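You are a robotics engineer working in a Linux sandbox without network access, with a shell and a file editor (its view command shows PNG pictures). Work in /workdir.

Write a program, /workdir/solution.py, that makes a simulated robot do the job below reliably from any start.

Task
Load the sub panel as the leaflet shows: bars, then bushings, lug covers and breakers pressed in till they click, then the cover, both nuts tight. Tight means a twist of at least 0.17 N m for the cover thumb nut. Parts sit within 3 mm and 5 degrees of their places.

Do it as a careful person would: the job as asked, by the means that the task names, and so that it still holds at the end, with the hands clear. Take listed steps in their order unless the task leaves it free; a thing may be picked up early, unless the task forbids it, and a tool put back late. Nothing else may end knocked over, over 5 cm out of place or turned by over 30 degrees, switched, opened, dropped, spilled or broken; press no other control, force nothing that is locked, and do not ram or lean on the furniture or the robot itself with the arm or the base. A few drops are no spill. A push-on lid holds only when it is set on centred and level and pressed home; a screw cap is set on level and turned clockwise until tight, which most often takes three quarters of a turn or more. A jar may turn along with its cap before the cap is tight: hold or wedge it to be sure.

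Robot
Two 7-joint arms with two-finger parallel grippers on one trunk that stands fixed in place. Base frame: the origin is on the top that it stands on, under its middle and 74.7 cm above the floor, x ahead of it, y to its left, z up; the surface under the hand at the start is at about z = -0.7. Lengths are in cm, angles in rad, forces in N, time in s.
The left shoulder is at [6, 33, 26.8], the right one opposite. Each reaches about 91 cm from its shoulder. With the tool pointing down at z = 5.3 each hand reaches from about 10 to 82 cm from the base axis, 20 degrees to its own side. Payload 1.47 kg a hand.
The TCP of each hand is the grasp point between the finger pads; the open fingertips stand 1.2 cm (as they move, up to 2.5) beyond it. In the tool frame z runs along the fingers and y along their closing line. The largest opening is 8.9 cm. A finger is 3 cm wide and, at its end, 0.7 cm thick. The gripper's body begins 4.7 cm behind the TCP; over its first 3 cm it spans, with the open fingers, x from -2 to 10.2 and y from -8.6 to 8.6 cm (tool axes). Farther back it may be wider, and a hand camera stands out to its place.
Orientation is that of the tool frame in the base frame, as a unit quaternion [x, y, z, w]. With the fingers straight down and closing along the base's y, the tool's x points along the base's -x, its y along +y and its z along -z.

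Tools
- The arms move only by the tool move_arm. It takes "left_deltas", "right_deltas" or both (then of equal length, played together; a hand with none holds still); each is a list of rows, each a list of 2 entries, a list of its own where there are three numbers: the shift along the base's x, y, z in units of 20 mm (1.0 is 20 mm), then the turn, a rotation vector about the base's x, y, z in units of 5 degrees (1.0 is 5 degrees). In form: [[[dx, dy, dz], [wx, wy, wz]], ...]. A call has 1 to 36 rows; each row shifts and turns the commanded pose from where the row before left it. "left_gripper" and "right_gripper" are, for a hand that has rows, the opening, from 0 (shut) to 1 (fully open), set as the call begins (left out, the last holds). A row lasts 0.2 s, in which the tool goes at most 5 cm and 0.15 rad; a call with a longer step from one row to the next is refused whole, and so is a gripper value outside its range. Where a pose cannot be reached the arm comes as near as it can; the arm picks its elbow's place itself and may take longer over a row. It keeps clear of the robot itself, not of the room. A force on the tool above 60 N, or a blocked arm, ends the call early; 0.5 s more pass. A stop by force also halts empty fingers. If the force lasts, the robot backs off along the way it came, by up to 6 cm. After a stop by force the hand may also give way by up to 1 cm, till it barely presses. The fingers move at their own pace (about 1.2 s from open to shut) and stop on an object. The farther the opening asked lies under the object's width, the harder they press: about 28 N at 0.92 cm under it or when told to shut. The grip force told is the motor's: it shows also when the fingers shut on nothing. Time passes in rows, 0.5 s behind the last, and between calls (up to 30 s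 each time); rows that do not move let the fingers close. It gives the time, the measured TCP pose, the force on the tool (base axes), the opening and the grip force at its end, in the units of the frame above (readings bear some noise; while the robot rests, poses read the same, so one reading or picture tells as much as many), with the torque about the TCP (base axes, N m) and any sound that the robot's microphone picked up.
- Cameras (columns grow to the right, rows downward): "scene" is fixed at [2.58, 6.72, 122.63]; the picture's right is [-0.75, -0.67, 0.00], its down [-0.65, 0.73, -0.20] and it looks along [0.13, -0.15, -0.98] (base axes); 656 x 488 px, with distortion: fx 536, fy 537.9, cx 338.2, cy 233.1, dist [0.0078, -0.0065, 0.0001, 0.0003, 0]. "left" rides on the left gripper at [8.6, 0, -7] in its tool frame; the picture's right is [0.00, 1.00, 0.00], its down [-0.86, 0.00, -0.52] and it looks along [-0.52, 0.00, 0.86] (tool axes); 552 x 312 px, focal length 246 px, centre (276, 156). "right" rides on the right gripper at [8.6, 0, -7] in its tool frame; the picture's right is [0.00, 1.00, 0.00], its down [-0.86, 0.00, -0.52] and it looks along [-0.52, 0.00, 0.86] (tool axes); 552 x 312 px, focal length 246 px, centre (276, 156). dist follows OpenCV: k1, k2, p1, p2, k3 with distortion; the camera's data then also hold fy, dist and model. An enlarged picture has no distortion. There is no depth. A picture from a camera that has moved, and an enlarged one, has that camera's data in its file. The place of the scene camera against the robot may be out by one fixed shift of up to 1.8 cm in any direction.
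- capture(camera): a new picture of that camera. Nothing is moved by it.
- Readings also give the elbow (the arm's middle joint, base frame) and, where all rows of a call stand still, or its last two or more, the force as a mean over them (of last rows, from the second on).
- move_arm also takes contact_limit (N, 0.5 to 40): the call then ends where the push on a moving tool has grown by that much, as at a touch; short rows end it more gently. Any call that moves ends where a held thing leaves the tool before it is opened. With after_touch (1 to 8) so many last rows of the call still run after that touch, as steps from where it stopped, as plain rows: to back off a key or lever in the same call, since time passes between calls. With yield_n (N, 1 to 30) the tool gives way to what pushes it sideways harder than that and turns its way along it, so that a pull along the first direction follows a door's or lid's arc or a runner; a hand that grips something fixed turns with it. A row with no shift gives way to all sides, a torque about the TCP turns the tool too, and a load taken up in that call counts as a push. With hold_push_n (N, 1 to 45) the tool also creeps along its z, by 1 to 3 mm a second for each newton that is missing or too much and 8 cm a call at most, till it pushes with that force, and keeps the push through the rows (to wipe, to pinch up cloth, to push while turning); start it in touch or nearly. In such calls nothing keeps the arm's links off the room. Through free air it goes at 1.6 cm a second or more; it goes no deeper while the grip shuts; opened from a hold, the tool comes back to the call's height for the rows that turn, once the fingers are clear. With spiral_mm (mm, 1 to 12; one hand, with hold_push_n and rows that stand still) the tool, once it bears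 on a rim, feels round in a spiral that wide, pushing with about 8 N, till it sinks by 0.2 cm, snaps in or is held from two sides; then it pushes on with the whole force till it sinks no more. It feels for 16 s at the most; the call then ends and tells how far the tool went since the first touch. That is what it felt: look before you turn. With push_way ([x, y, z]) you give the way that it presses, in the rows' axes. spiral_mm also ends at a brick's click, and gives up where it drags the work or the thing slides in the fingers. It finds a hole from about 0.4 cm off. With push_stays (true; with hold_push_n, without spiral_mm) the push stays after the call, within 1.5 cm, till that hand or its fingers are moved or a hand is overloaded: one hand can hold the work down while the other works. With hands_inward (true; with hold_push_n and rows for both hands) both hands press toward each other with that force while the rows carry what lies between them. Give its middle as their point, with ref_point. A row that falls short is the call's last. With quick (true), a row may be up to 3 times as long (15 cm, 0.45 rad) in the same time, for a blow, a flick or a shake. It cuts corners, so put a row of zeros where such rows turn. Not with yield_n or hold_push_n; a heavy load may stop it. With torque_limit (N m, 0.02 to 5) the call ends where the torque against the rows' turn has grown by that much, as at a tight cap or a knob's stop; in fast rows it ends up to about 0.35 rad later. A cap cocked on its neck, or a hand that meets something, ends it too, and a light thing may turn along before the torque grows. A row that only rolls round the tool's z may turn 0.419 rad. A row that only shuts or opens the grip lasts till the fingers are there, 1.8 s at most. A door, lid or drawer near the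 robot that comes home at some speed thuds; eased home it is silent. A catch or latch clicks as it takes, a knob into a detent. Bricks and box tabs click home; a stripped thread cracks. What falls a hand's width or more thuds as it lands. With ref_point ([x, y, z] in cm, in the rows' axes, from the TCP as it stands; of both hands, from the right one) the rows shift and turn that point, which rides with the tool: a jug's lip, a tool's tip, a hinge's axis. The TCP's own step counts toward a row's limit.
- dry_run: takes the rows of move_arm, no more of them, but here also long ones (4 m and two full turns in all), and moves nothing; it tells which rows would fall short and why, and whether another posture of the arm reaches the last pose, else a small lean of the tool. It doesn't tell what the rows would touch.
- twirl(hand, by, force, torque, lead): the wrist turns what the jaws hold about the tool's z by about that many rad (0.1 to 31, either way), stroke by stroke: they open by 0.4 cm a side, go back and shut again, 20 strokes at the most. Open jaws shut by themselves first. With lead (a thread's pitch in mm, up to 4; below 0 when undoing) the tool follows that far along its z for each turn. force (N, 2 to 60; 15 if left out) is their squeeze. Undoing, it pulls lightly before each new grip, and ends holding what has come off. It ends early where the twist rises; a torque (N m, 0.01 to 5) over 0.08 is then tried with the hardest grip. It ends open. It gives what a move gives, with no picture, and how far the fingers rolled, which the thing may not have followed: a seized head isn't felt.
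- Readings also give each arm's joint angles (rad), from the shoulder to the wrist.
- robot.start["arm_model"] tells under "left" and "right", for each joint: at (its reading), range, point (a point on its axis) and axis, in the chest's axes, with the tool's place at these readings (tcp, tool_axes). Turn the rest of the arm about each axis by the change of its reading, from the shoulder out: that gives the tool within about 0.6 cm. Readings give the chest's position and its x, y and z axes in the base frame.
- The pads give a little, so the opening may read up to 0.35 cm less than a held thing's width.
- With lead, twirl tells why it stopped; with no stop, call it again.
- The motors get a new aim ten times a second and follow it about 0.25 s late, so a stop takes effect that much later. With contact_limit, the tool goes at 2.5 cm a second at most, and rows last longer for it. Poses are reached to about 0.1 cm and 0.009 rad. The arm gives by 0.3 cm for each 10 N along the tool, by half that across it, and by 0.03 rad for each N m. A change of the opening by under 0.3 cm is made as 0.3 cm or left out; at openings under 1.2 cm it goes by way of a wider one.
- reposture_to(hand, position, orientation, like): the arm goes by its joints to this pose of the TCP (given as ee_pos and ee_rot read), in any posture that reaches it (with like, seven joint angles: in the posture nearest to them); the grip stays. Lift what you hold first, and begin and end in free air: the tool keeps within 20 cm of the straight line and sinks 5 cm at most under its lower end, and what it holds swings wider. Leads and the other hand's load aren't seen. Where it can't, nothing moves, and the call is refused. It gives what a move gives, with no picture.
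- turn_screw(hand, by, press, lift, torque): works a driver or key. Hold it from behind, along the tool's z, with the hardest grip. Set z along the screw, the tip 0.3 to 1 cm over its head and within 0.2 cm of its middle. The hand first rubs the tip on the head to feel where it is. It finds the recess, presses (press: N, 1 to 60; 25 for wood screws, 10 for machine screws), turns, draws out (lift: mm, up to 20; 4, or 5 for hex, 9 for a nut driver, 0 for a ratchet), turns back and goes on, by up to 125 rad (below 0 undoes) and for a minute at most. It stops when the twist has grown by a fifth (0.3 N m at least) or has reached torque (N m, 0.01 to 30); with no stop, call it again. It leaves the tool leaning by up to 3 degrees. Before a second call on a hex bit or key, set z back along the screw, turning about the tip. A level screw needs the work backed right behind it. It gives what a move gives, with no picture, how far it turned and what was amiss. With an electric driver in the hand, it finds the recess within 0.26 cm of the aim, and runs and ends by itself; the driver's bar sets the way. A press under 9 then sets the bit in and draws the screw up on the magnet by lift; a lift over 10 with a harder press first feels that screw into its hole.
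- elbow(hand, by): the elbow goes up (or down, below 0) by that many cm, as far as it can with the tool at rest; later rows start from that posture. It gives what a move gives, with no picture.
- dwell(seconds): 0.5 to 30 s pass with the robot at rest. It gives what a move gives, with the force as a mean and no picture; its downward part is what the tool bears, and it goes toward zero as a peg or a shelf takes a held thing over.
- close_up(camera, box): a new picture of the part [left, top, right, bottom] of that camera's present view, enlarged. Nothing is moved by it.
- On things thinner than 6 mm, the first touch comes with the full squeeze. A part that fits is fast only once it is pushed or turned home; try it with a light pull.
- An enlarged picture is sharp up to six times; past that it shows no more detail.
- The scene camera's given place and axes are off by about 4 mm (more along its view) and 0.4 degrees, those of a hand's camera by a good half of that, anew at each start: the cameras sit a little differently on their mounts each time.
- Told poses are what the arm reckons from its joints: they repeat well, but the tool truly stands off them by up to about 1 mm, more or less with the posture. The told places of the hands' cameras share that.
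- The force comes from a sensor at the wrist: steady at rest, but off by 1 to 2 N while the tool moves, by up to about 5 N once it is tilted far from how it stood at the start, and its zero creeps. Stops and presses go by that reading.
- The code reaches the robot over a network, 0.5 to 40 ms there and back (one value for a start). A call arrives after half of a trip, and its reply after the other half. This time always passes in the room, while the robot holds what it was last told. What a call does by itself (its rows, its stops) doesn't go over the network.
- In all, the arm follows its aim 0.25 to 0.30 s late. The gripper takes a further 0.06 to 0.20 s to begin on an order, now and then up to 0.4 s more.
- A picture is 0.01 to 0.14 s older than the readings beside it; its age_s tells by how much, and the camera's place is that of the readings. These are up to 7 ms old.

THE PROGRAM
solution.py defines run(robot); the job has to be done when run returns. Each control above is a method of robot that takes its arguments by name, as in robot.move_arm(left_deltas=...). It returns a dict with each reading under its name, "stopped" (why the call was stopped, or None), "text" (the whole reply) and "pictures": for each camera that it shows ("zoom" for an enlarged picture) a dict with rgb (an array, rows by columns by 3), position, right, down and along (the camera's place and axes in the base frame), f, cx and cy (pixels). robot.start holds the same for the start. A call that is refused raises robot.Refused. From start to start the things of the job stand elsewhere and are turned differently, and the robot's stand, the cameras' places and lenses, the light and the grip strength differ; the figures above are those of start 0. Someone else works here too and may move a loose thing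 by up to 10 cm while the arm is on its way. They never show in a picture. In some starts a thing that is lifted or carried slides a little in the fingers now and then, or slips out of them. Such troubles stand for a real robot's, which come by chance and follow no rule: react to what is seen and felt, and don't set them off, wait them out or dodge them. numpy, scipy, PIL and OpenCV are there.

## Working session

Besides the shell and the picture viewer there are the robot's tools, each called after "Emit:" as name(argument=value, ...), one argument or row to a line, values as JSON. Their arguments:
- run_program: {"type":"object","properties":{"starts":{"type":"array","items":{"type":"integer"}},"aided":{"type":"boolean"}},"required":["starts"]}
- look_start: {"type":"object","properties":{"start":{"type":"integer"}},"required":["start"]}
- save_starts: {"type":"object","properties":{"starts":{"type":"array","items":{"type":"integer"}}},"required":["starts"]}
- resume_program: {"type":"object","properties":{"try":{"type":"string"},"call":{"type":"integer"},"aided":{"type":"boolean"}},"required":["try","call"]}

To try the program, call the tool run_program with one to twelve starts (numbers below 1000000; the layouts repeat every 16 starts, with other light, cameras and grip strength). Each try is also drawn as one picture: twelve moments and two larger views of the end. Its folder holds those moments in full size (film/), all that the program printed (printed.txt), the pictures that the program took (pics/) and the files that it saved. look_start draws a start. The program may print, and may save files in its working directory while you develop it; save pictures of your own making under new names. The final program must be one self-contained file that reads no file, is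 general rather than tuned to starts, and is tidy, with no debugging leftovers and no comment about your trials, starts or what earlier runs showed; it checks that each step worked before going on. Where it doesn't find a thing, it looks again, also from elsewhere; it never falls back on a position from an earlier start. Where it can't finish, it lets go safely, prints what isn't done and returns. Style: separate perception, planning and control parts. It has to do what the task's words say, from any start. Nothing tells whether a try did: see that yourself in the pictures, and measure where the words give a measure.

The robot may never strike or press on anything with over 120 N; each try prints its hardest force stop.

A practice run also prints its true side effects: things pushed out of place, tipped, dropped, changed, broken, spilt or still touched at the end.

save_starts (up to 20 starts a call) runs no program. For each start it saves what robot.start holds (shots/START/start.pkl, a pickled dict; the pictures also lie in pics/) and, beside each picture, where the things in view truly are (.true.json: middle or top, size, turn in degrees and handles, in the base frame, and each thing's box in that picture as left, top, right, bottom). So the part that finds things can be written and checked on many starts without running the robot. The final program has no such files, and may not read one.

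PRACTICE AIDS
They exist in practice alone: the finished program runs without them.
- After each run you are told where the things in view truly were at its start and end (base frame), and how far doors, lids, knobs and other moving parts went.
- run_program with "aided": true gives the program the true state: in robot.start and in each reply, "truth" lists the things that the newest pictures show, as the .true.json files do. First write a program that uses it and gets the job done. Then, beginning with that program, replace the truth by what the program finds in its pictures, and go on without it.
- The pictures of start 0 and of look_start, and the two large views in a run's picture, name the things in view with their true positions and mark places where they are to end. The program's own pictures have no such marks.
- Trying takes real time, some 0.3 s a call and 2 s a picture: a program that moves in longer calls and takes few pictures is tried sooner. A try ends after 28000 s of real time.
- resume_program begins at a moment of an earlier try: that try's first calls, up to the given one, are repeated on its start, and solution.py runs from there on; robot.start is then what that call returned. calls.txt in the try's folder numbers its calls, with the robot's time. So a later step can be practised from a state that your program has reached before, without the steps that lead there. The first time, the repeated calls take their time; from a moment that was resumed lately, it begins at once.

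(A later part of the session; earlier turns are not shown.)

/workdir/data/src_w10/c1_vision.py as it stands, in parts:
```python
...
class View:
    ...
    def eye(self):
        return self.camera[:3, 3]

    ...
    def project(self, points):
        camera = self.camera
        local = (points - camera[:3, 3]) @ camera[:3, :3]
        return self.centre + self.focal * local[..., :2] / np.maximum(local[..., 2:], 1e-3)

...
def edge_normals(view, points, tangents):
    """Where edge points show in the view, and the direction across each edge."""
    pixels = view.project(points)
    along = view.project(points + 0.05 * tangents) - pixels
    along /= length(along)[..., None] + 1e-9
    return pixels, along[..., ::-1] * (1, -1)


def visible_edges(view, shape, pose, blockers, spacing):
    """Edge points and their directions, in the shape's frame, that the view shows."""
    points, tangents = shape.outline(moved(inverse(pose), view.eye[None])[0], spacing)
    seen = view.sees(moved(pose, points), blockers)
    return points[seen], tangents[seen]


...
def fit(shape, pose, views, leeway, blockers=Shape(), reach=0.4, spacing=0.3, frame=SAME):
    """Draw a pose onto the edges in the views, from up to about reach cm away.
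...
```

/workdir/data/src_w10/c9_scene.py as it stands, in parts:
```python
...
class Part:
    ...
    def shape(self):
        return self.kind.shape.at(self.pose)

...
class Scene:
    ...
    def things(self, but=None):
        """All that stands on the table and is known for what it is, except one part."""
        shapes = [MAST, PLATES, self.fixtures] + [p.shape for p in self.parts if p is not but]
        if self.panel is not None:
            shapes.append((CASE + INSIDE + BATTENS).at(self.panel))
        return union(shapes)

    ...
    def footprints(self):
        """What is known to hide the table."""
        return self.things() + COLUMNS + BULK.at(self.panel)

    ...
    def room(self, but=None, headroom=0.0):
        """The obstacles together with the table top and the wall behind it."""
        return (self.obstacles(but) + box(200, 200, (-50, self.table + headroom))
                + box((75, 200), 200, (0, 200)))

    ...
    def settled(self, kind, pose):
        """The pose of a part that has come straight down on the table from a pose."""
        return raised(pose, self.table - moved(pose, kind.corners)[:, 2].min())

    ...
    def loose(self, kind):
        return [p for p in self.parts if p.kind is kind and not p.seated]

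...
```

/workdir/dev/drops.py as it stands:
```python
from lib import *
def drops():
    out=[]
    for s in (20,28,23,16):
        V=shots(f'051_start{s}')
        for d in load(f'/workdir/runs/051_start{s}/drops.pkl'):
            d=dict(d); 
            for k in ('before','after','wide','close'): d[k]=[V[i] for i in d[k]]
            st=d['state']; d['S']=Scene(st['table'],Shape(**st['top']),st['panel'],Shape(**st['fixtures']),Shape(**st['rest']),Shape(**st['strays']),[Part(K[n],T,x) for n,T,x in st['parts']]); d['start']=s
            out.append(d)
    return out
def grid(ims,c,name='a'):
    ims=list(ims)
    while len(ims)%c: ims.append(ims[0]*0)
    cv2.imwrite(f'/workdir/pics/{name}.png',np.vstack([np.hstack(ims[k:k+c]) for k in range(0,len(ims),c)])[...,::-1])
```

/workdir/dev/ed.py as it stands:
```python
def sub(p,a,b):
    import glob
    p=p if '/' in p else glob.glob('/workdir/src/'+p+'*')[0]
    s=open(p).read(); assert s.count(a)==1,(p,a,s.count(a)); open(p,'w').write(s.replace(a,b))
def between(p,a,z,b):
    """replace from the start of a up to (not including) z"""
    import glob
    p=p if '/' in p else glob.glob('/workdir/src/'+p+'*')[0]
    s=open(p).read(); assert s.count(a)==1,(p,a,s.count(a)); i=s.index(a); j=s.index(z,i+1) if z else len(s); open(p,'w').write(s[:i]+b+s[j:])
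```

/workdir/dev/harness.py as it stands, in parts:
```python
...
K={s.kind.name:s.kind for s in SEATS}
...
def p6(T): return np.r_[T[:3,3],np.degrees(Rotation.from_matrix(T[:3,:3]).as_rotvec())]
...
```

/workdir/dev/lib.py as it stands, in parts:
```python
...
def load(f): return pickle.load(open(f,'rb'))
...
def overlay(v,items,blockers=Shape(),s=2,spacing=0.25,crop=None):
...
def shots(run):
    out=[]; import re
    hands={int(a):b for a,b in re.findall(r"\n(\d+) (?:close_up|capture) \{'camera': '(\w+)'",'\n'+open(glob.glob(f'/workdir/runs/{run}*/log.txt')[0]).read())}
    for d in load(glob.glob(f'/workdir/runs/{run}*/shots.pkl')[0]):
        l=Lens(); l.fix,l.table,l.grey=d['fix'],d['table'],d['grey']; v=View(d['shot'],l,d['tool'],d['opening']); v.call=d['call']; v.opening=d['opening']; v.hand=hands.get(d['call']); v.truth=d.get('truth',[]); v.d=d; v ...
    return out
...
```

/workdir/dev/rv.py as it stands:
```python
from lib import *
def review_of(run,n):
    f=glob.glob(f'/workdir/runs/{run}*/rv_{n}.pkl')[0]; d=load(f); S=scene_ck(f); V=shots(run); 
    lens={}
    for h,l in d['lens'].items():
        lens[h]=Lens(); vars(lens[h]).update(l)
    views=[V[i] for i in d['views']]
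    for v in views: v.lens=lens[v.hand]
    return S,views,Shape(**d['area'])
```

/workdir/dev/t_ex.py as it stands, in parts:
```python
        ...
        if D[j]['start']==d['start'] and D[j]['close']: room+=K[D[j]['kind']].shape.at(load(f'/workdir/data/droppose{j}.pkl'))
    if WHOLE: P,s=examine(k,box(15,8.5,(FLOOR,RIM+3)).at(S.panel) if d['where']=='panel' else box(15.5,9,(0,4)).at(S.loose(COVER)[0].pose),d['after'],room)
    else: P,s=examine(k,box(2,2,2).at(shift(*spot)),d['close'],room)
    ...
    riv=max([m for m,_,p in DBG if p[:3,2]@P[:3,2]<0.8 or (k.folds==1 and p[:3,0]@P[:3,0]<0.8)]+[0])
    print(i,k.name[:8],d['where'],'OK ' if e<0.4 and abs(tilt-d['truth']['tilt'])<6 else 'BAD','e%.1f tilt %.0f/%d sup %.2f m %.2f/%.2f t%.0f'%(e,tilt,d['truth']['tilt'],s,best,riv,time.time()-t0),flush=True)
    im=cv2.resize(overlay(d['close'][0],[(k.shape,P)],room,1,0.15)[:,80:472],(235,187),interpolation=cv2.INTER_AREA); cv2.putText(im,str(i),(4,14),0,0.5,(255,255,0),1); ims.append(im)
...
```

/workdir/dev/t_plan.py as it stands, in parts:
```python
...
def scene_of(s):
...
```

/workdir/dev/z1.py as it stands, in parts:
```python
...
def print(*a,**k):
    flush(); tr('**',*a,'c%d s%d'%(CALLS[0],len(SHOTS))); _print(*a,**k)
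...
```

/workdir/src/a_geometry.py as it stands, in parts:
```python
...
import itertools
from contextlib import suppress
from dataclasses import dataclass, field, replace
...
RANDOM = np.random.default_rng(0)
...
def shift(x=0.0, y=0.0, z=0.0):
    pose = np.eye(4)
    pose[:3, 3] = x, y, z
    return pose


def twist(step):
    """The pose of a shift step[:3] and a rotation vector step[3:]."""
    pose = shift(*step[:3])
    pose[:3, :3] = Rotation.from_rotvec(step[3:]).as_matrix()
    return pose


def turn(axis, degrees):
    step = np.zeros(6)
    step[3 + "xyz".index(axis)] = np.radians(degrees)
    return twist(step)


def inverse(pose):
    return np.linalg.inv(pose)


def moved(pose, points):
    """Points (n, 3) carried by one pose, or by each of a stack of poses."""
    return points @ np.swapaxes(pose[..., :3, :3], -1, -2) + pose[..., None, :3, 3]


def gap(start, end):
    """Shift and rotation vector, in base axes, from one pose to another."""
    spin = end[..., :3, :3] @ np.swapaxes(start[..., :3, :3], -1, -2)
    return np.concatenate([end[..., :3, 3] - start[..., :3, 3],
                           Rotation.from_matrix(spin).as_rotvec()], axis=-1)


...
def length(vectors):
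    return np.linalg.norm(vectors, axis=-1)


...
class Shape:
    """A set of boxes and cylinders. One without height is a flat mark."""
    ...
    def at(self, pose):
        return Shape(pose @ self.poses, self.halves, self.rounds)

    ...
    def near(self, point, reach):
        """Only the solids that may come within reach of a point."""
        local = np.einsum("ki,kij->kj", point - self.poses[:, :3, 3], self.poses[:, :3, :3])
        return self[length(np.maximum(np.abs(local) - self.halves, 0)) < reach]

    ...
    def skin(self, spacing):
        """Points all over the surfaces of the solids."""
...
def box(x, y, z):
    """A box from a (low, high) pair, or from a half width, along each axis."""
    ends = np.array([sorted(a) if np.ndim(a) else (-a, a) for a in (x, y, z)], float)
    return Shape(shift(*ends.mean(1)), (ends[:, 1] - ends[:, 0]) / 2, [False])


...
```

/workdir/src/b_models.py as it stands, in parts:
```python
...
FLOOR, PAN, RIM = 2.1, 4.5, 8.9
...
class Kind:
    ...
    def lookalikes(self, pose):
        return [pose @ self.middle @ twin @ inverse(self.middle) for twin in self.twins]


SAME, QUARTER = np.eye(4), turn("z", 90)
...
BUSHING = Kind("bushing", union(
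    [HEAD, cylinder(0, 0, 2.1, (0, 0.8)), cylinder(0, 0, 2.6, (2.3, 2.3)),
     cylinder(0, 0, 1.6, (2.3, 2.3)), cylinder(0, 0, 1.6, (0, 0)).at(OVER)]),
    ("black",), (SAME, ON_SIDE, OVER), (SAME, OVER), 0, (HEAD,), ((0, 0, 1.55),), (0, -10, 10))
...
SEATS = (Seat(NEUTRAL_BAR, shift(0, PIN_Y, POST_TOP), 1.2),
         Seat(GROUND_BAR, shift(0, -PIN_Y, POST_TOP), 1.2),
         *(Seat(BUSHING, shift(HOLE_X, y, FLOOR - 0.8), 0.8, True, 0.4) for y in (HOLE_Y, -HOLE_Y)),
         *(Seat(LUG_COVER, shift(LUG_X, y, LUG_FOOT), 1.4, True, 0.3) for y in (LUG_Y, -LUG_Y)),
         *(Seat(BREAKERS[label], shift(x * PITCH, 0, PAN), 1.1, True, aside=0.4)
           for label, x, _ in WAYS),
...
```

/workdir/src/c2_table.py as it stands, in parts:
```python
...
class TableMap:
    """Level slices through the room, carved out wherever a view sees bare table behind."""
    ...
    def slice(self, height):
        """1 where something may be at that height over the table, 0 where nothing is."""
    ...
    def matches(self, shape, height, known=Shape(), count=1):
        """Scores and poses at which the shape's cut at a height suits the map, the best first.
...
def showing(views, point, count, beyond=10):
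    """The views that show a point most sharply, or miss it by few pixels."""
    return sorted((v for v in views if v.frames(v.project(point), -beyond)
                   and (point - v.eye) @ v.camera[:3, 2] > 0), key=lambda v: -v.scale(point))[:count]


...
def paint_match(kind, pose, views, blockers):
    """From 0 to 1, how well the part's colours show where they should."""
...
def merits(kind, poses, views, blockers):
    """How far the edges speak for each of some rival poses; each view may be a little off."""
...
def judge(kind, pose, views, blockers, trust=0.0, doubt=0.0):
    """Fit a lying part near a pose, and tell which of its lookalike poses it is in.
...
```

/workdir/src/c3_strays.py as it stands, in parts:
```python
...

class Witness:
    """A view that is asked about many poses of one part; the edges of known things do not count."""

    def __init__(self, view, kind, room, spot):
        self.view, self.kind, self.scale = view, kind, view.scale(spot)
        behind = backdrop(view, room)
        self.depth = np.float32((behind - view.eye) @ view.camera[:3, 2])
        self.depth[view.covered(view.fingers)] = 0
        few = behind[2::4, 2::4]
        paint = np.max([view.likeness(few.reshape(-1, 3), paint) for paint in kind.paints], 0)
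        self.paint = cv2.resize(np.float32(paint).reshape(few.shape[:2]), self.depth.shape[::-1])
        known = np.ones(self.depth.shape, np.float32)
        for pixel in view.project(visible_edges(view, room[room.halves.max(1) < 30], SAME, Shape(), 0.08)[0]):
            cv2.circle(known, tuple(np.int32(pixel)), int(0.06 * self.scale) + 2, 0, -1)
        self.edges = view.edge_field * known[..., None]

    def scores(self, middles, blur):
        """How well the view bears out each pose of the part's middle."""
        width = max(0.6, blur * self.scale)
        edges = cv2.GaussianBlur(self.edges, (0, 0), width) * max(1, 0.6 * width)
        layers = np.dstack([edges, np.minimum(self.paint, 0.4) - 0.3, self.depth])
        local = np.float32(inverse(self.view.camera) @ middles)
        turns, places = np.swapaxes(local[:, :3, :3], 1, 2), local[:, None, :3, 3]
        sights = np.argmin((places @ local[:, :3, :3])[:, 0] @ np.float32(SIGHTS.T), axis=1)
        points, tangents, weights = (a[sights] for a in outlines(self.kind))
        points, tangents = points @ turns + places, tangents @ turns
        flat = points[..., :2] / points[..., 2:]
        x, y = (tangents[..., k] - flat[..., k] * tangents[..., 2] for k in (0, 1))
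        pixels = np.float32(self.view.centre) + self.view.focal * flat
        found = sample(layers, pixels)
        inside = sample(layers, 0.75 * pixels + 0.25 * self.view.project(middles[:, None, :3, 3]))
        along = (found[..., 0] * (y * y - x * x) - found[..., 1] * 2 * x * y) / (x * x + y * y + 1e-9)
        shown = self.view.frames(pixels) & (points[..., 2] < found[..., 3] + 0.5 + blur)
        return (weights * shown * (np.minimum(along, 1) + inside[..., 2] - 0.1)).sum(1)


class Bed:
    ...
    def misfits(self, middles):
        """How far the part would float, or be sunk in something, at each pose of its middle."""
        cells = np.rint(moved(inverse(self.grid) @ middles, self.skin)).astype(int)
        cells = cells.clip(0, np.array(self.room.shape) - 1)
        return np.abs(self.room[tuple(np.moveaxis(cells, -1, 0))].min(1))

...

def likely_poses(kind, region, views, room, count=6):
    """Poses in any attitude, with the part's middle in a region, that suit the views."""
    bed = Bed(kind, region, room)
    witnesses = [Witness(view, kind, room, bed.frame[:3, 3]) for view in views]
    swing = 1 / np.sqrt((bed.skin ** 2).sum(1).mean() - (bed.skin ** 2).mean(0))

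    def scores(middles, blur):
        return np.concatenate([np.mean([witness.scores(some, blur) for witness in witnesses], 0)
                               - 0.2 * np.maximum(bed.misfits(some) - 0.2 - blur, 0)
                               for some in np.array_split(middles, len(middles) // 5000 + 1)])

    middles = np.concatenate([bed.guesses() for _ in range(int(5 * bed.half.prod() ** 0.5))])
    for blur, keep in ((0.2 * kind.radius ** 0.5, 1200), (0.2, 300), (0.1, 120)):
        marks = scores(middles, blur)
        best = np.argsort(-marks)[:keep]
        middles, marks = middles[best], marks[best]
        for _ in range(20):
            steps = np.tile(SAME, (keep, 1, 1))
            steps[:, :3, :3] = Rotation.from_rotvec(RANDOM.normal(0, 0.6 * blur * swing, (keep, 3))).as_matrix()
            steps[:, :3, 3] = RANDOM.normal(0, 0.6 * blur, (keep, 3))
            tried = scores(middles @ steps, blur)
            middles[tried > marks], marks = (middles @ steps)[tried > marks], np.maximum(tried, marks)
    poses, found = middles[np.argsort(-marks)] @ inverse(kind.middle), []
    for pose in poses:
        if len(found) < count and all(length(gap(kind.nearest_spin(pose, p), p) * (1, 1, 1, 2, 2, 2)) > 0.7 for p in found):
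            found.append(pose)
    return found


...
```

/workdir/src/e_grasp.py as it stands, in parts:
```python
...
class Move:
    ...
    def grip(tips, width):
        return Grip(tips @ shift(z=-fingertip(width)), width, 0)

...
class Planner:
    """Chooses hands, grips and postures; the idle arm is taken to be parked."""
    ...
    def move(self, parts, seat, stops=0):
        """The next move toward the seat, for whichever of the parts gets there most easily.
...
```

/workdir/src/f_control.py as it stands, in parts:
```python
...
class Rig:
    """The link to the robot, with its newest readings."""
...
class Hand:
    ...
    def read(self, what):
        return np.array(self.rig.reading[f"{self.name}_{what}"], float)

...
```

```bash
cd /workdir/dev; cat > r.py <<'EOF'
from ed import *
between('c3','    for blur, keep in',None,'''    for blur, keep in ((0.2 * kind.radius ** 0.5, 1500), (0.18, 400), (0.08, 160)):
        middles = varied(middles[np.argsort(-scores(middles, blur))], keep)
        marks = scores(middles, blur)
        for _ in range(24):
            sizes = RANDOM.normal(0, blur, (len(middles), 6)) * RANDOM.uniform(0.2, 1, (len(middles), 1))
            tried = middles @ twist(sizes * (1, 1, 1, *swing))
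            better = scores(tried, blur)
            middles[better > marks], marks = tried[better > marks], np.maximum(better, marks)
    found = []
    for middle in middles[np.argsort(-marks)]:
        twins = np.array(kind.lookalikes(middle @ inverse(kind.middle)))
        twins = (twins[:, None] @ kind.spins).reshape(-1, 4, 4)
        if bed.misfits(middle[None])[0] < 0.7 and all(length(gap(twins, pose)).min() > 0.5 for pose in found):
            found.append(twins[0])
    return found[:count]


def examine(kind, region, views, room):
    """The pose of a part that lies anyhow in a region, and from 0 to 1 how well its edges and colours show."""
    def best_of(guesses):
        poses, edges = zip(*[fit(kind.shape, pose, views, (1, 1, 1, 0.3, 0.3, 0.3), room, 0.3)
                             for pose in guesses])
        colours = np.array([paint_match(kind, pose, views, room) for pose in poses])
        marks = merits(kind, poses, views, room) + colours / 2
        DBG[:]=list(zip(marks,edges,poses))
        return [(poses[k], edges[k], colours[k]) for k in np.argsort(-marks)]

    guesses = likely_poses(kind, region, views, room) if views else []
    if not guesses:
        return region.poses[0], 0.0, 0.0
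    return best_of([twin for pose, _, _ in best_of(guesses)[:2] for twin in kind.lookalikes(pose)])[0]
DBG=[]

''')
sub('c3','def likely_poses(','''def varied(poses, count):
    """The first so many of the poses, but no more than a tenth of them from any one place."""
    crowds = defaultdict(itertools.count)
    crowding = [next(crowds[tuple(cell)]) for cell in (poses[:, :3, 3] // 1.5).tolist()]
    return poses[np.array(crowding) < count / 10][:count]


def likely_poses(''')
sub('c3','count=6','count=8')
sub('a_','from contextlib','from collections import defaultdict\nfrom contextlib')
between('a_','def twist(','def turn(','''def twist(step):
    """The pose of a shift step[:3] and a rotation vector step[3:], or a stack of such poses."""
    pose = np.tile(np.eye(4), (*step.shape[:-1], 1, 1))
    pose[..., :3, 3], pose[..., :3, :3] = step[..., :3], Rotation.from_rotvec(step[..., 3:]).as_matrix()
    return pose


''')
import re
p='/workdir/dev/t_ex.py'; s=open(p).read().replace('P,s=','P,s,col=').replace("sup %.2f m","sup %.2f col %.2f m").replace("['tilt'],s,best","['tilt'],s,col,best")
s=s.replace("box(15,8.5,(FLOOR,RIM+3)).at(S.panel)","box(5,8.5,(FLOOR,RIM+3)).at(S.panel@shift(10*round(moved(inverse(S.panel),c[None])[0,0]/10)))"); open(p,'w').write(s)
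EOF
python3 r.py; export OMP_NUM_THREADS=1 OPENBLAS_NUM_THREADS=1; (WHOLE=1 timeout 540 python3 t_ex.py 0 b 1 5 7 9 12 15 19 21 23 26 28 32 36 > /tmp/a.txt 2>&1 & timeout 540 python3 t_ex.py 1 a $(seq 0 37) > /tmp/b.txt 2>&1; wait); cat /tmp/a.txt; echo; grep BAD /tmp/b.txt; grep OK /tmp/b.txt | sed 's/.*sup//' | awk '{printf "%s/%s ",$1,$3}'
```

```text
1 15 A bre panel OK  e0.1 tilt 82/82 sup 0.74 col 0.85 m 0.60/0.34 t13
5 lug cove panel BAD e0.2 tilt 179/90 sup 0.62 col 0.78 m 0.78/0.77 t12
7 20 A bre cover OK  e0.2 tilt 93/90 sup 0.87 col 0.89 m 0.87/0.60 t15
9 thumb nu panel BAD e0.3 tilt 9/0 sup 0.81 col 0.70 m 0.75/0.70 t12
12 GFI brea panel OK  e0.1 tilt 114/112 sup 0.84 col 0.77 m 0.84/0.79 t14
15 ground b panel BAD e7.8 tilt 92/180 sup 0.65 col 0.45 m 0.38/0.28 t13
19 15 A bre panel BAD e4.3 tilt 132/72 sup 0.36 col 0.62 m 0.36/0.33 t14
21 20 A bre cover OK  e0.1 tilt 83/80 sup 0.84 col 0.90 m 0.85/0.58 t15
23 thumb nu panel BAD e10.0 tilt 88/98 sup 0.26 col 0.64 m 0.33/0.29 t12
26 30 A bre panel OK  e0.1 tilt 79/80 sup 0.90 col 0.75 m 0.81/0.59 t15
28 bushing panel BAD e14.6 tilt 80/90 sup 0.41 col 0.68 m 0.28/0.20 t13
32 thumb nu panel OK  e0.2 tilt 5/0 sup 0.89 col 0.48 m 0.63/0.59 t12
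36 30 A bre panel OK  e0.1 tilt 153/154 sup 0.85 col 0.50 m 0.83/0.73 t14

18 thumb nu table BAD e0.5 tilt 134/90 sup 0.42 col 0.78 m 0.42/0.39 t7
23 thumb nu panel BAD e1.0 tilt 37/98 sup 0.39 col 0.78 m 0.35/0.29 t7
28 bushing panel BAD e0.5 tilt 28/90 sup 0.33 col 0.90 m 0.40/0.38 t7
0.85/0.77 0.83/0.79 0.64/0.76 0.69/0.91 0.66/0.62 0.77/0.58 0.80/0.66 0.71/0.89 0.72/0.84 0.77/0.74 0.82/0.75 0.63/0.87 0.85/0.73 0.72/0.86 0.67/0.71 0.83/0.30 0.78/0.92 0.92/0.66 0.76/0.79 0.64/0.89 0.86/0.83 0.67/0.80 0.78/0.69 0.82/0.85 0.80/0.72 0.90/0.65 0.84/0.79 0.83/0.79 0.81/0.82 0.67/0.82 0.75/0.53 0.78/0.78 
```

```bash
cd /workdir/dev; cat > r.py <<'EOF'
from drops import *
D=drops()
def room_of(i,r):
    d=D[i]; S=d['S']; S.strays=Shape(); room=S.room().near(np.array(d['truth']['centre']),r)
    for j in range(i):
        if D[j]['start']==d['start'] and D[j]['close']: room+=K[D[j]['kind']].shape.at(load(f'/workdir/data/droppose{j}.pkl'))
    return room
ims=[]
for i,key in ((18,'close'),(23,'close'),(28,'close'),(15,'after'),(19,'after')):
    d=D[i]; k=K[d['kind']]; room=room_of(i,30); P=load(f'/workdir/data/droppose{i}.pkl'); c=np.array(d['truth']['centre'])
    W=[Witness(v,k,room,c) for v in d[key]]
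    print(i,[[round(float(w.scores((P@k.middle)[None],b)[0]),2) for w in W] for b in (0.3,0.08)])
    for w in W:
        x,y=np.clip(w.view.project(c).astype(int),(140,140),(412,172)); cr=lambda a:cv2.resize(a[y-140:y+140,x-140:x+140],(200,200),interpolation=cv2.INTER_AREA)
        ims+=[cr(overlay(w.view,[(k.shape,P)],room,1,0.3)),cr(np.uint8(255*np.dstack([length(w.edges),w.paint*0.6,w.paint*0]).clip(0,1)))]
grid(ims,8)
EOF
python3 r.py
```

```text
18 [[0.77, 0.68, 0.47, 0.82], [0.3, 0.34, 0.3, 0.46]]
23 [[0.27, 0.39, 0.46, 0.26], [0.22, 0.13, 0.25, 0.18]]
28 [[0.49, 0.56, 0.27, 0.56], [0.23, 0.19, 0.26, 0.28]]
15 [[0.12, 0.21, 0.33, 0.34], [0.16, 0.25, 0.34, 0.4]]
19 [[0.13, 0.14, 0.11, 0.21], [0.23, 0.19, 0.17, 0.29]]
```

View /workdir/pics/a.png

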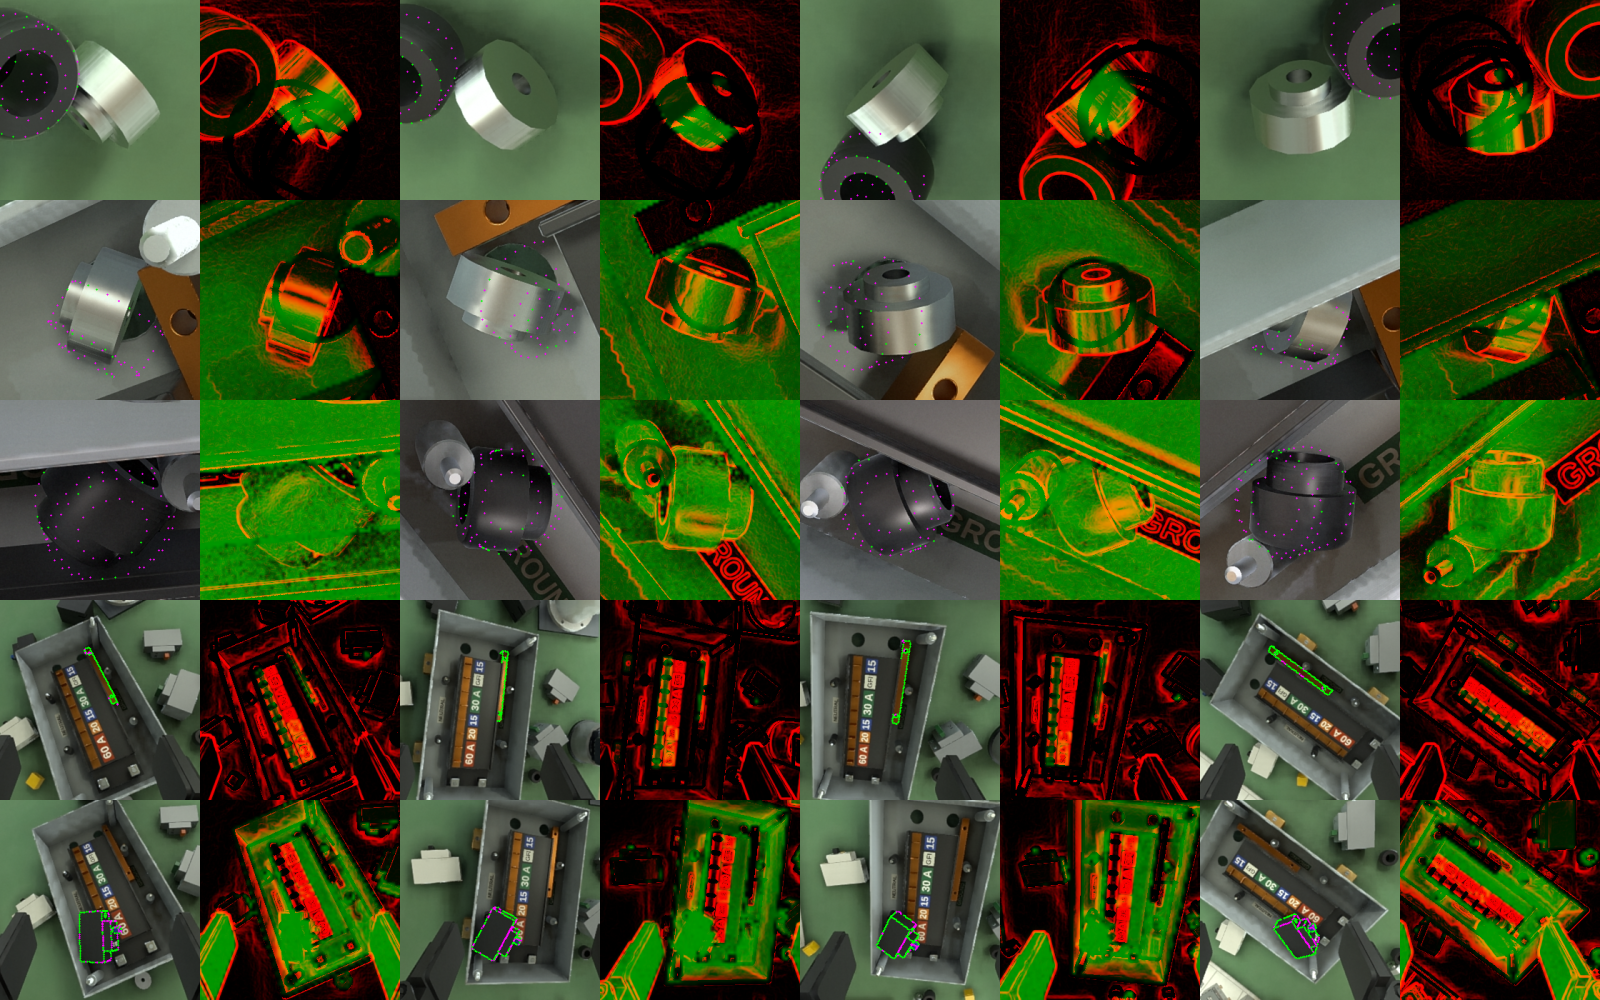

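```bash
cd /workdir/dev; cat > r.py <<'EOF'
from ed import *
between('c3','        known = np.ones(self','    def scores(self','''        self.edges = strange_edges(view, room, int(0.08 * self.scale) + 1)

''')
sub('c3','class Witness:\n    """A view that is asked about many poses of one part; the edges of known things do not count."""','''def strange_edges(view, room, width):
    """The view's field of edges, without soft shading and without the edges of known things."""
    slope = length(cv2.morphologyEx(view.smooth, cv2.MORPH_GRADIENT, np.ones((3, 3)))) + 1e-3
    edges = view.edge_field * (3 - 3.3 * cv2.GaussianBlur(slope, (0, 0), 3) / slope).clip(0, 1)[..., None]
    known = np.zeros_like(edges)
    points, tangents = visible_edges(view, room[room.halves.max(1) < 30], SAME, Shape(), 0.08)
    for pixel, (x, y) in zip(*edge_normals(view, points, tangents)):
        cv2.circle(known, np.rint(pixel).astype(int).tolist(), width, (x * x - y * y, 2 * x * y), -1)
    return edges - 0.7 * known * (edges * known).sum(2, keepdims=True).clip(0, 1)


class Witness:
    """A view that is asked about many poses of one part."""''')
sub('/workdir/dev/t_ex.py',"and D[j]['close']:","and D[j]['close'] and (i,j)!=(18,14):")
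EOF
python3 r.py; export OMP_NUM_THREADS=1 OPENBLAS_NUM_THREADS=1; (WHOLE=1 timeout 540 python3 t_ex.py 0 b 1 5 7 9 12 15 19 21 23 26 28 32 36 > /tmp/a.txt 2>&1 & timeout 540 python3 t_ex.py 1 a $(seq 0 37) > /tmp/b.txt 2>&1; wait); grep -v OK /tmp/a.txt; echo; grep -v OK /tmp/b.txt; grep OK /tmp/b.txt | sed 's/.*sup//' | awk '{printf "%s/%s ",$1,$3}'
```

```text
5 lug cove panel BAD e0.2 tilt 179/90 sup 0.62 col 0.78 m 0.78/0.77 t13
9 thumb nu panel BAD e0.3 tilt 8/0 sup 0.82 col 0.69 m 0.75/0.71 t12
15 ground b panel BAD e0.1 tilt 1/180 sup 0.68 col 0.44 m 0.62/0.61 t13
23 thumb nu panel BAD e11.8 tilt 110/98 sup 0.35 col 0.54 m 0.31/0.25 t12
28 bushing panel BAD e4.5 tilt 88/90 sup 0.29 col 0.85 m 0.41/0.39 t12

0.85/0.77 0.83/0.79 0.64/0.76 0.67/0.88 0.66/0.62 0.77/0.58 0.79/0.66 0.71/0.89 0.69/0.84 0.79/0.75 0.85/0.75 0.63/0.87 0.85/0.74 0.72/0.86 0.67/0.71 0.83/0.30 0.78/0.92 0.92/0.66 0.79/0.72 0.76/0.79 0.67/0.89 0.86/0.83 0.68/0.83 0.80/0.72 0.77/0.69 0.81/0.85 0.80/0.72 0.64/0.90 0.91/0.65 0.82/0.79 0.83/0.79 0.81/0.82 0.66/0.82 0.75/0.53 0.78/0.78 
```

```bash
cd /workdir/dev; cat > t_dp.py <<'EOF'
from drops import *
D=drops()
for i in map(int,sys.argv[1:]):
    d=D[i]; S=d['S']; k=K[d['kind']]; S.strays=Shape(); S.fixtures=S.fixtures[:3]
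    class R: start=d['state']['start']
    rig=Rig(R); pl=Planner(list(rig.hands.values()),S); part=Part(k,load(f'/workdir/data/droppose{i}.pkl')); S.parts.append(part)
    seat=next(x for x in SEATS if x.kind is k); txt=''; t0=time.time()
    try:
        for _ in range(5):
            m=pl.move([part],seat); T=m.take.pose@m.grip.tool; tilt=np.degrees(np.arccos(-T[2,2].clip(-1,1)))
            txt+=' %s(w%.1f+%.1f t%.0f)%s'%(m.hand.name[0].upper(),m.grip.width,m.take.opening-m.grip.width,tilt,'SEAT' if m.seats else 'PASS' if m.then else ''.join('%.0f'%(x+0.) for x in m.leave.pose[2,:3].round()+0.))
            part.pose=S.settled(k,(m.then or m).leave.pose) if m.grip.width else m.leave.pose
            if m.seats: break
    except Trouble as e: txt+=' !!'+str(e)[:18]
    print(i,k.name,d['where'],d['truth']['tilt'],moved(inverse(S.panel),np.array([d['truth']['centre']]))[0].round(1),'t%.0f'%(time.time()-t0),txt,flush=True)
EOF
export OMP_NUM_THREADS=1 OPENBLAS_NUM_THREADS=1; (timeout 560 python3 t_dp.py 1 5 7 11 12 15 19 > /tmp/a.txt 2>&1 & timeout 560 python3 t_dp.py 21 22 24 26 28 36 13 6 > /tmp/b.txt 2>&1; wait); cat /tmp/a.txt /tmp/b.txt
```

```text
1 15 A breaker panel 82 [ 3.1 -3.1  6.4] t2  R(w7.6+1.0 t37)001 R(w4.4+1.0 t0)SEAT
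5 lug cover panel 90 [-1.   5.9  3.2] t56  L(w0.0+0.4 t0)010 !!no hand can get ho
7 20 A breaker cover 90 [-36.6   4.6   3. ] t1  L(w7.6+1.0 t45)001 L(w4.4+1.0 t0)SEAT
11 bushing table 37 [-38.3  21.6   1.5] t0  L(w2.9+1.0 t37)SEAT
12 GFI breaker panel 112 [1.1 5.4 6.1] t14  L(w7.6+1.0 t23)100 L(w7.6+1.0 t45)001 L(w4.4+1.0 t0)SEAT
15 ground bar panel 180 [ 6.1 -4.9  2.8] t4  !!no hand can get ho
19 15 A breaker panel 72 [-8.4  3.9  6.7] t3  R(w4.4+1.0 t42)001 R(w4.4+1.0 t0)SEAT
21 20 A breaker cover 80 [-45.5  20.2   2.7] t2  L(w7.6+1.0 t50)001 L(w4.4+1.0 t0)SEAT
22 bushing table 90 [28.2  5.5  1.4] t3  L(w2.9+1.0 t45)001 L(w2.9+1.0 t0)SEAT
24 15 A breaker table 90 [-11.6 -15.8   3.7] t1  R(w2.4+1.0 t30)001 R(w4.4+1.0 t0)SEAT
26 30 A breaker panel 80 [ 7.5 -3.2  7.7] t3  L(w7.6+1.0 t50)001 L(w4.4+1.0 t0)SEAT
28 bushing panel 90 [-3.5 -5.7  3.5] t51  L(w0.0+0.4 t0)0-10 !!no hand can get ho
36 30 A breaker panel 154 [-5.7 -2.4  7.9] t6  R(w5.0+1.0 t26)0-10 R(w5.0+1.0 t45)001 R(w4.4+1.0 t0)SEAT
13 lug cover table 90 [-23.6  23.3   1.1] t12  L(w2.1+1.0 t1)-100 L(w2.1+1.0 t30)001 L(w2.1+1.0 t10)SEAT
6 ground bar table 90 [44.8 23.3  0.6] t1  R(w1.6+1.0 t1)PASS R(w1.1+1.0 t0)SEAT
```

```bash
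cd /workdir/dev; cat > r.py <<'EOF'
from rv import *
from drops import grid
import t_plan
S0=t_plan.scene_of(29); print([p.middle for p in S0.loose(BUSHING)], p6(S0.panel))
S,views,area=review_of('052_start29',144); print([p.middle for p in S.loose(BUSHING)],S.strays.poses[:,:3,3],S.strays.halves)
ts={tuple(t['centre']) for v in shots('052_start29') for t in v.truth if 'bush' in t['name']}; print(ts)
c=np.array([t for t in ts if length(S.loose(BUSHING)[0].middle-t)>1][0]); print(moved(inverse(S.panel),c[None]))
S,views,area=review_of('052_start29',117); ims=[]
for v in showing(views,c,12):
    x,y=np.clip(v.project(c).astype(int),(70,70),(482,242)); ims.append(cv2.resize(v.rgb[y-70:y+70,x-70:x+70],(220,220)))
grid(ims,6)
EOF
python3 r.py
```

```text
[array([ 15.9  , -24.3  ,   0.218]), array([15.1  , -8.8  ,  0.218])] [ 29.635 -23.859  -0.882   0.      0.    -92.397]
[array([ 15.788, -24.378,   0.172])] [[ 44.888   7.426  -0.149]
 [ 15.375  -8.875  -0.149]
 [ 60.288 -55.112  -0.149]] [[13.053  8.089  0.7  ]
 [ 0.832  0.832  0.7  ]
 [ 0.441  1.271  0.7  ]]
{(15.1, -8.8, 0.3), (15.9, -24.3, 0.3)}
[[-14.511 -15.046   1.149]]
```

View /workdir/pics/a.png

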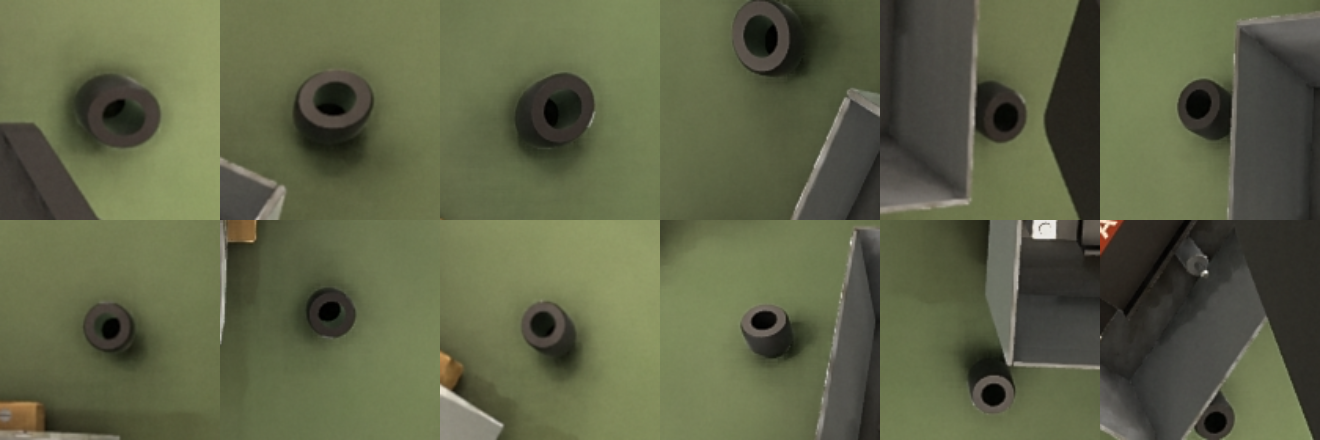

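```bash
cd /workdir/dev; cat > r.py <<'EOF'
from rv import *
S,views,area=review_of('052_start29',117); chart=TableMap(views,S.table,area,0.25); k=BUSHING
S2,_,_=review_of('052_start29',144); S.parts[:]=[p for p in S2.parts if p.kind.size>k.size]; known=S.footprints()
for att in k.rests:
    lying=k.lying(att); h=k.shape[0].at(lying).skin(0.5)[:,2].max()
    for o,spot in chart.matches(k.shape.at(lying),h,known,5):
        pose=spot@lying; vs=showing(views,pose[:3,3],7); P,e,c=judge(k,pose,vs,known.near(pose[:3,3],12),doubt=0.3); print(att[2,2].round(),spot[:2,3],'%.2f %.2f %.2f'%(o,e,c))
x,y=((np.array([15.1,-8.8])-chart.low)/0.25).astype(int); print((chart.slice(2.2)[y-8:y+9,x-8:x+9]*9).astype(int))
EOF
python3 r.py
```

```text
1.0 [ 16.  -24.5] 0.84 0.69 0.61
1.0 [50.25  2.  ] 0.73 0.36 0.00
1.0 [  0.   -38.25] 0.66 0.18 0.53
1.0 [ 12.75 -37.  ] 0.64 0.18 0.31
1.0 [13.   36.75] 0.64 0.24 0.51
0.0 [ 39.5  -15.75] 0.84 0.57 0.09
0.0 [ 38.5 -32. ] 0.76 0.70 0.12
0.0 [ 5.5 26.5] 0.68 0.34 0.12
0.0 [54.  -6.5] 0.68 0.32 0.02
0.0 [ 16.   -24.75] 0.67 0.26 0.44
-1.0 [ 39.75 -40.75] 0.95 0.39 0.00
-1.0 [50.25  2.  ] 0.94 0.35 0.00
-1.0 [ 16.  -24.5] 0.93 0.69 0.57
-1.0 [ 48.25 -23.25] 0.84 0.41 0.05
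-1.0 [46.   -7.75] 0.80 0.33 0.04
[[0 0 0 0 0 0 0 0 0 0 0 0 0 0 0 0 0]
 [0 0 0 0 0 0 0 0 0 0 0 0 0 0 0 0 0]
 [0 0 0 0 0 0 0 0 0 0 0 0 0 0 0 0 0]
 [0 0 0 0 0 0 0 0 0 0 0 0 0 0 0 0 0]
 [0 0 0 0 0 0 0 2 6 6 3 0 0 0 0 0 0]
 [0 0 0 0 0 0 5 9 9 9 9 9 3 0 0 0 0]
 [0 0 0 0 0 6 6 1 2 1 8 9 9 0 0 0 0]
 [0 0 0 0 1 7 2 3 4 5 4 8 9 6 0 0 0]
 [0 0 0 0 4 4 3 4 8 9 7 7 9 8 0 0 0]
 [0 0 0 0 6 4 3 4 6 5 2 4 9 7 0 0 0]
 [0 0 0 0 3 8 5 4 4 3 4 4 9 2 0 0 0]
 [0 0 0 0 0 5 7 1 1 3 4 6 6 0 0 0 0]
 [0 0 0 0 0 0 3 8 6 5 7 4 0 0 0 0 0]
 [0 0 0 0 0 0 0 0 0 0 0 0 0 0 0 0 0]
 [0 0 0 0 0 0 0 0 0 0 0 0 0 0 0 0 0]
 [0 0 0 0 0 0 0 0 0 0 0 0 0 0 0 0 0]
 [0 0 0 0 0 0 0 0 0 0 0 0 0 0 0 0 0]]
```

```bash
cd /workdir; for f in runs/04[0-9]*/trace.txt; do awk -v f=$(dirname $f | cut -c6-) '/^[a-zA-Z0-9]/{last=$0; n++} /slipped out/{split(last,a," "); s=s" | "a[1]a[2]":"(last~/SEAT/?"S":"t")} END{if(n>3) print f,n,s}' $f; done
```

```text
040_start18 5 
040_start20 37 
040_start21 40 
040_start22 23 
040_start23 38 
040_start24 34  | coverright:S | coverleft:t | coverright:t | coverleft:t | coverright:t | coverright:t | coverright:t | coverright:t | coverright:t | coverright:t | coverright:t | coverleft:t | coverright:t | coverright:t
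040_start25 35  | neutralbar:t | neutralbar:t | neutralbar:t
044_start24 4  | FAILEDthe:t
047_start32 9  | lugcover:S
047_start34 18  | bushingright:t
047_start35 27  | 15A:t | 15A:S | 15A:S
047_start36 26 
047_start37 34  | lugcover:S | lugcover:S | 20A:t | 20A:S | thumbnut:S
047_start38 26 
047_start39 27 
047_start40 16  | groundbar:S
```

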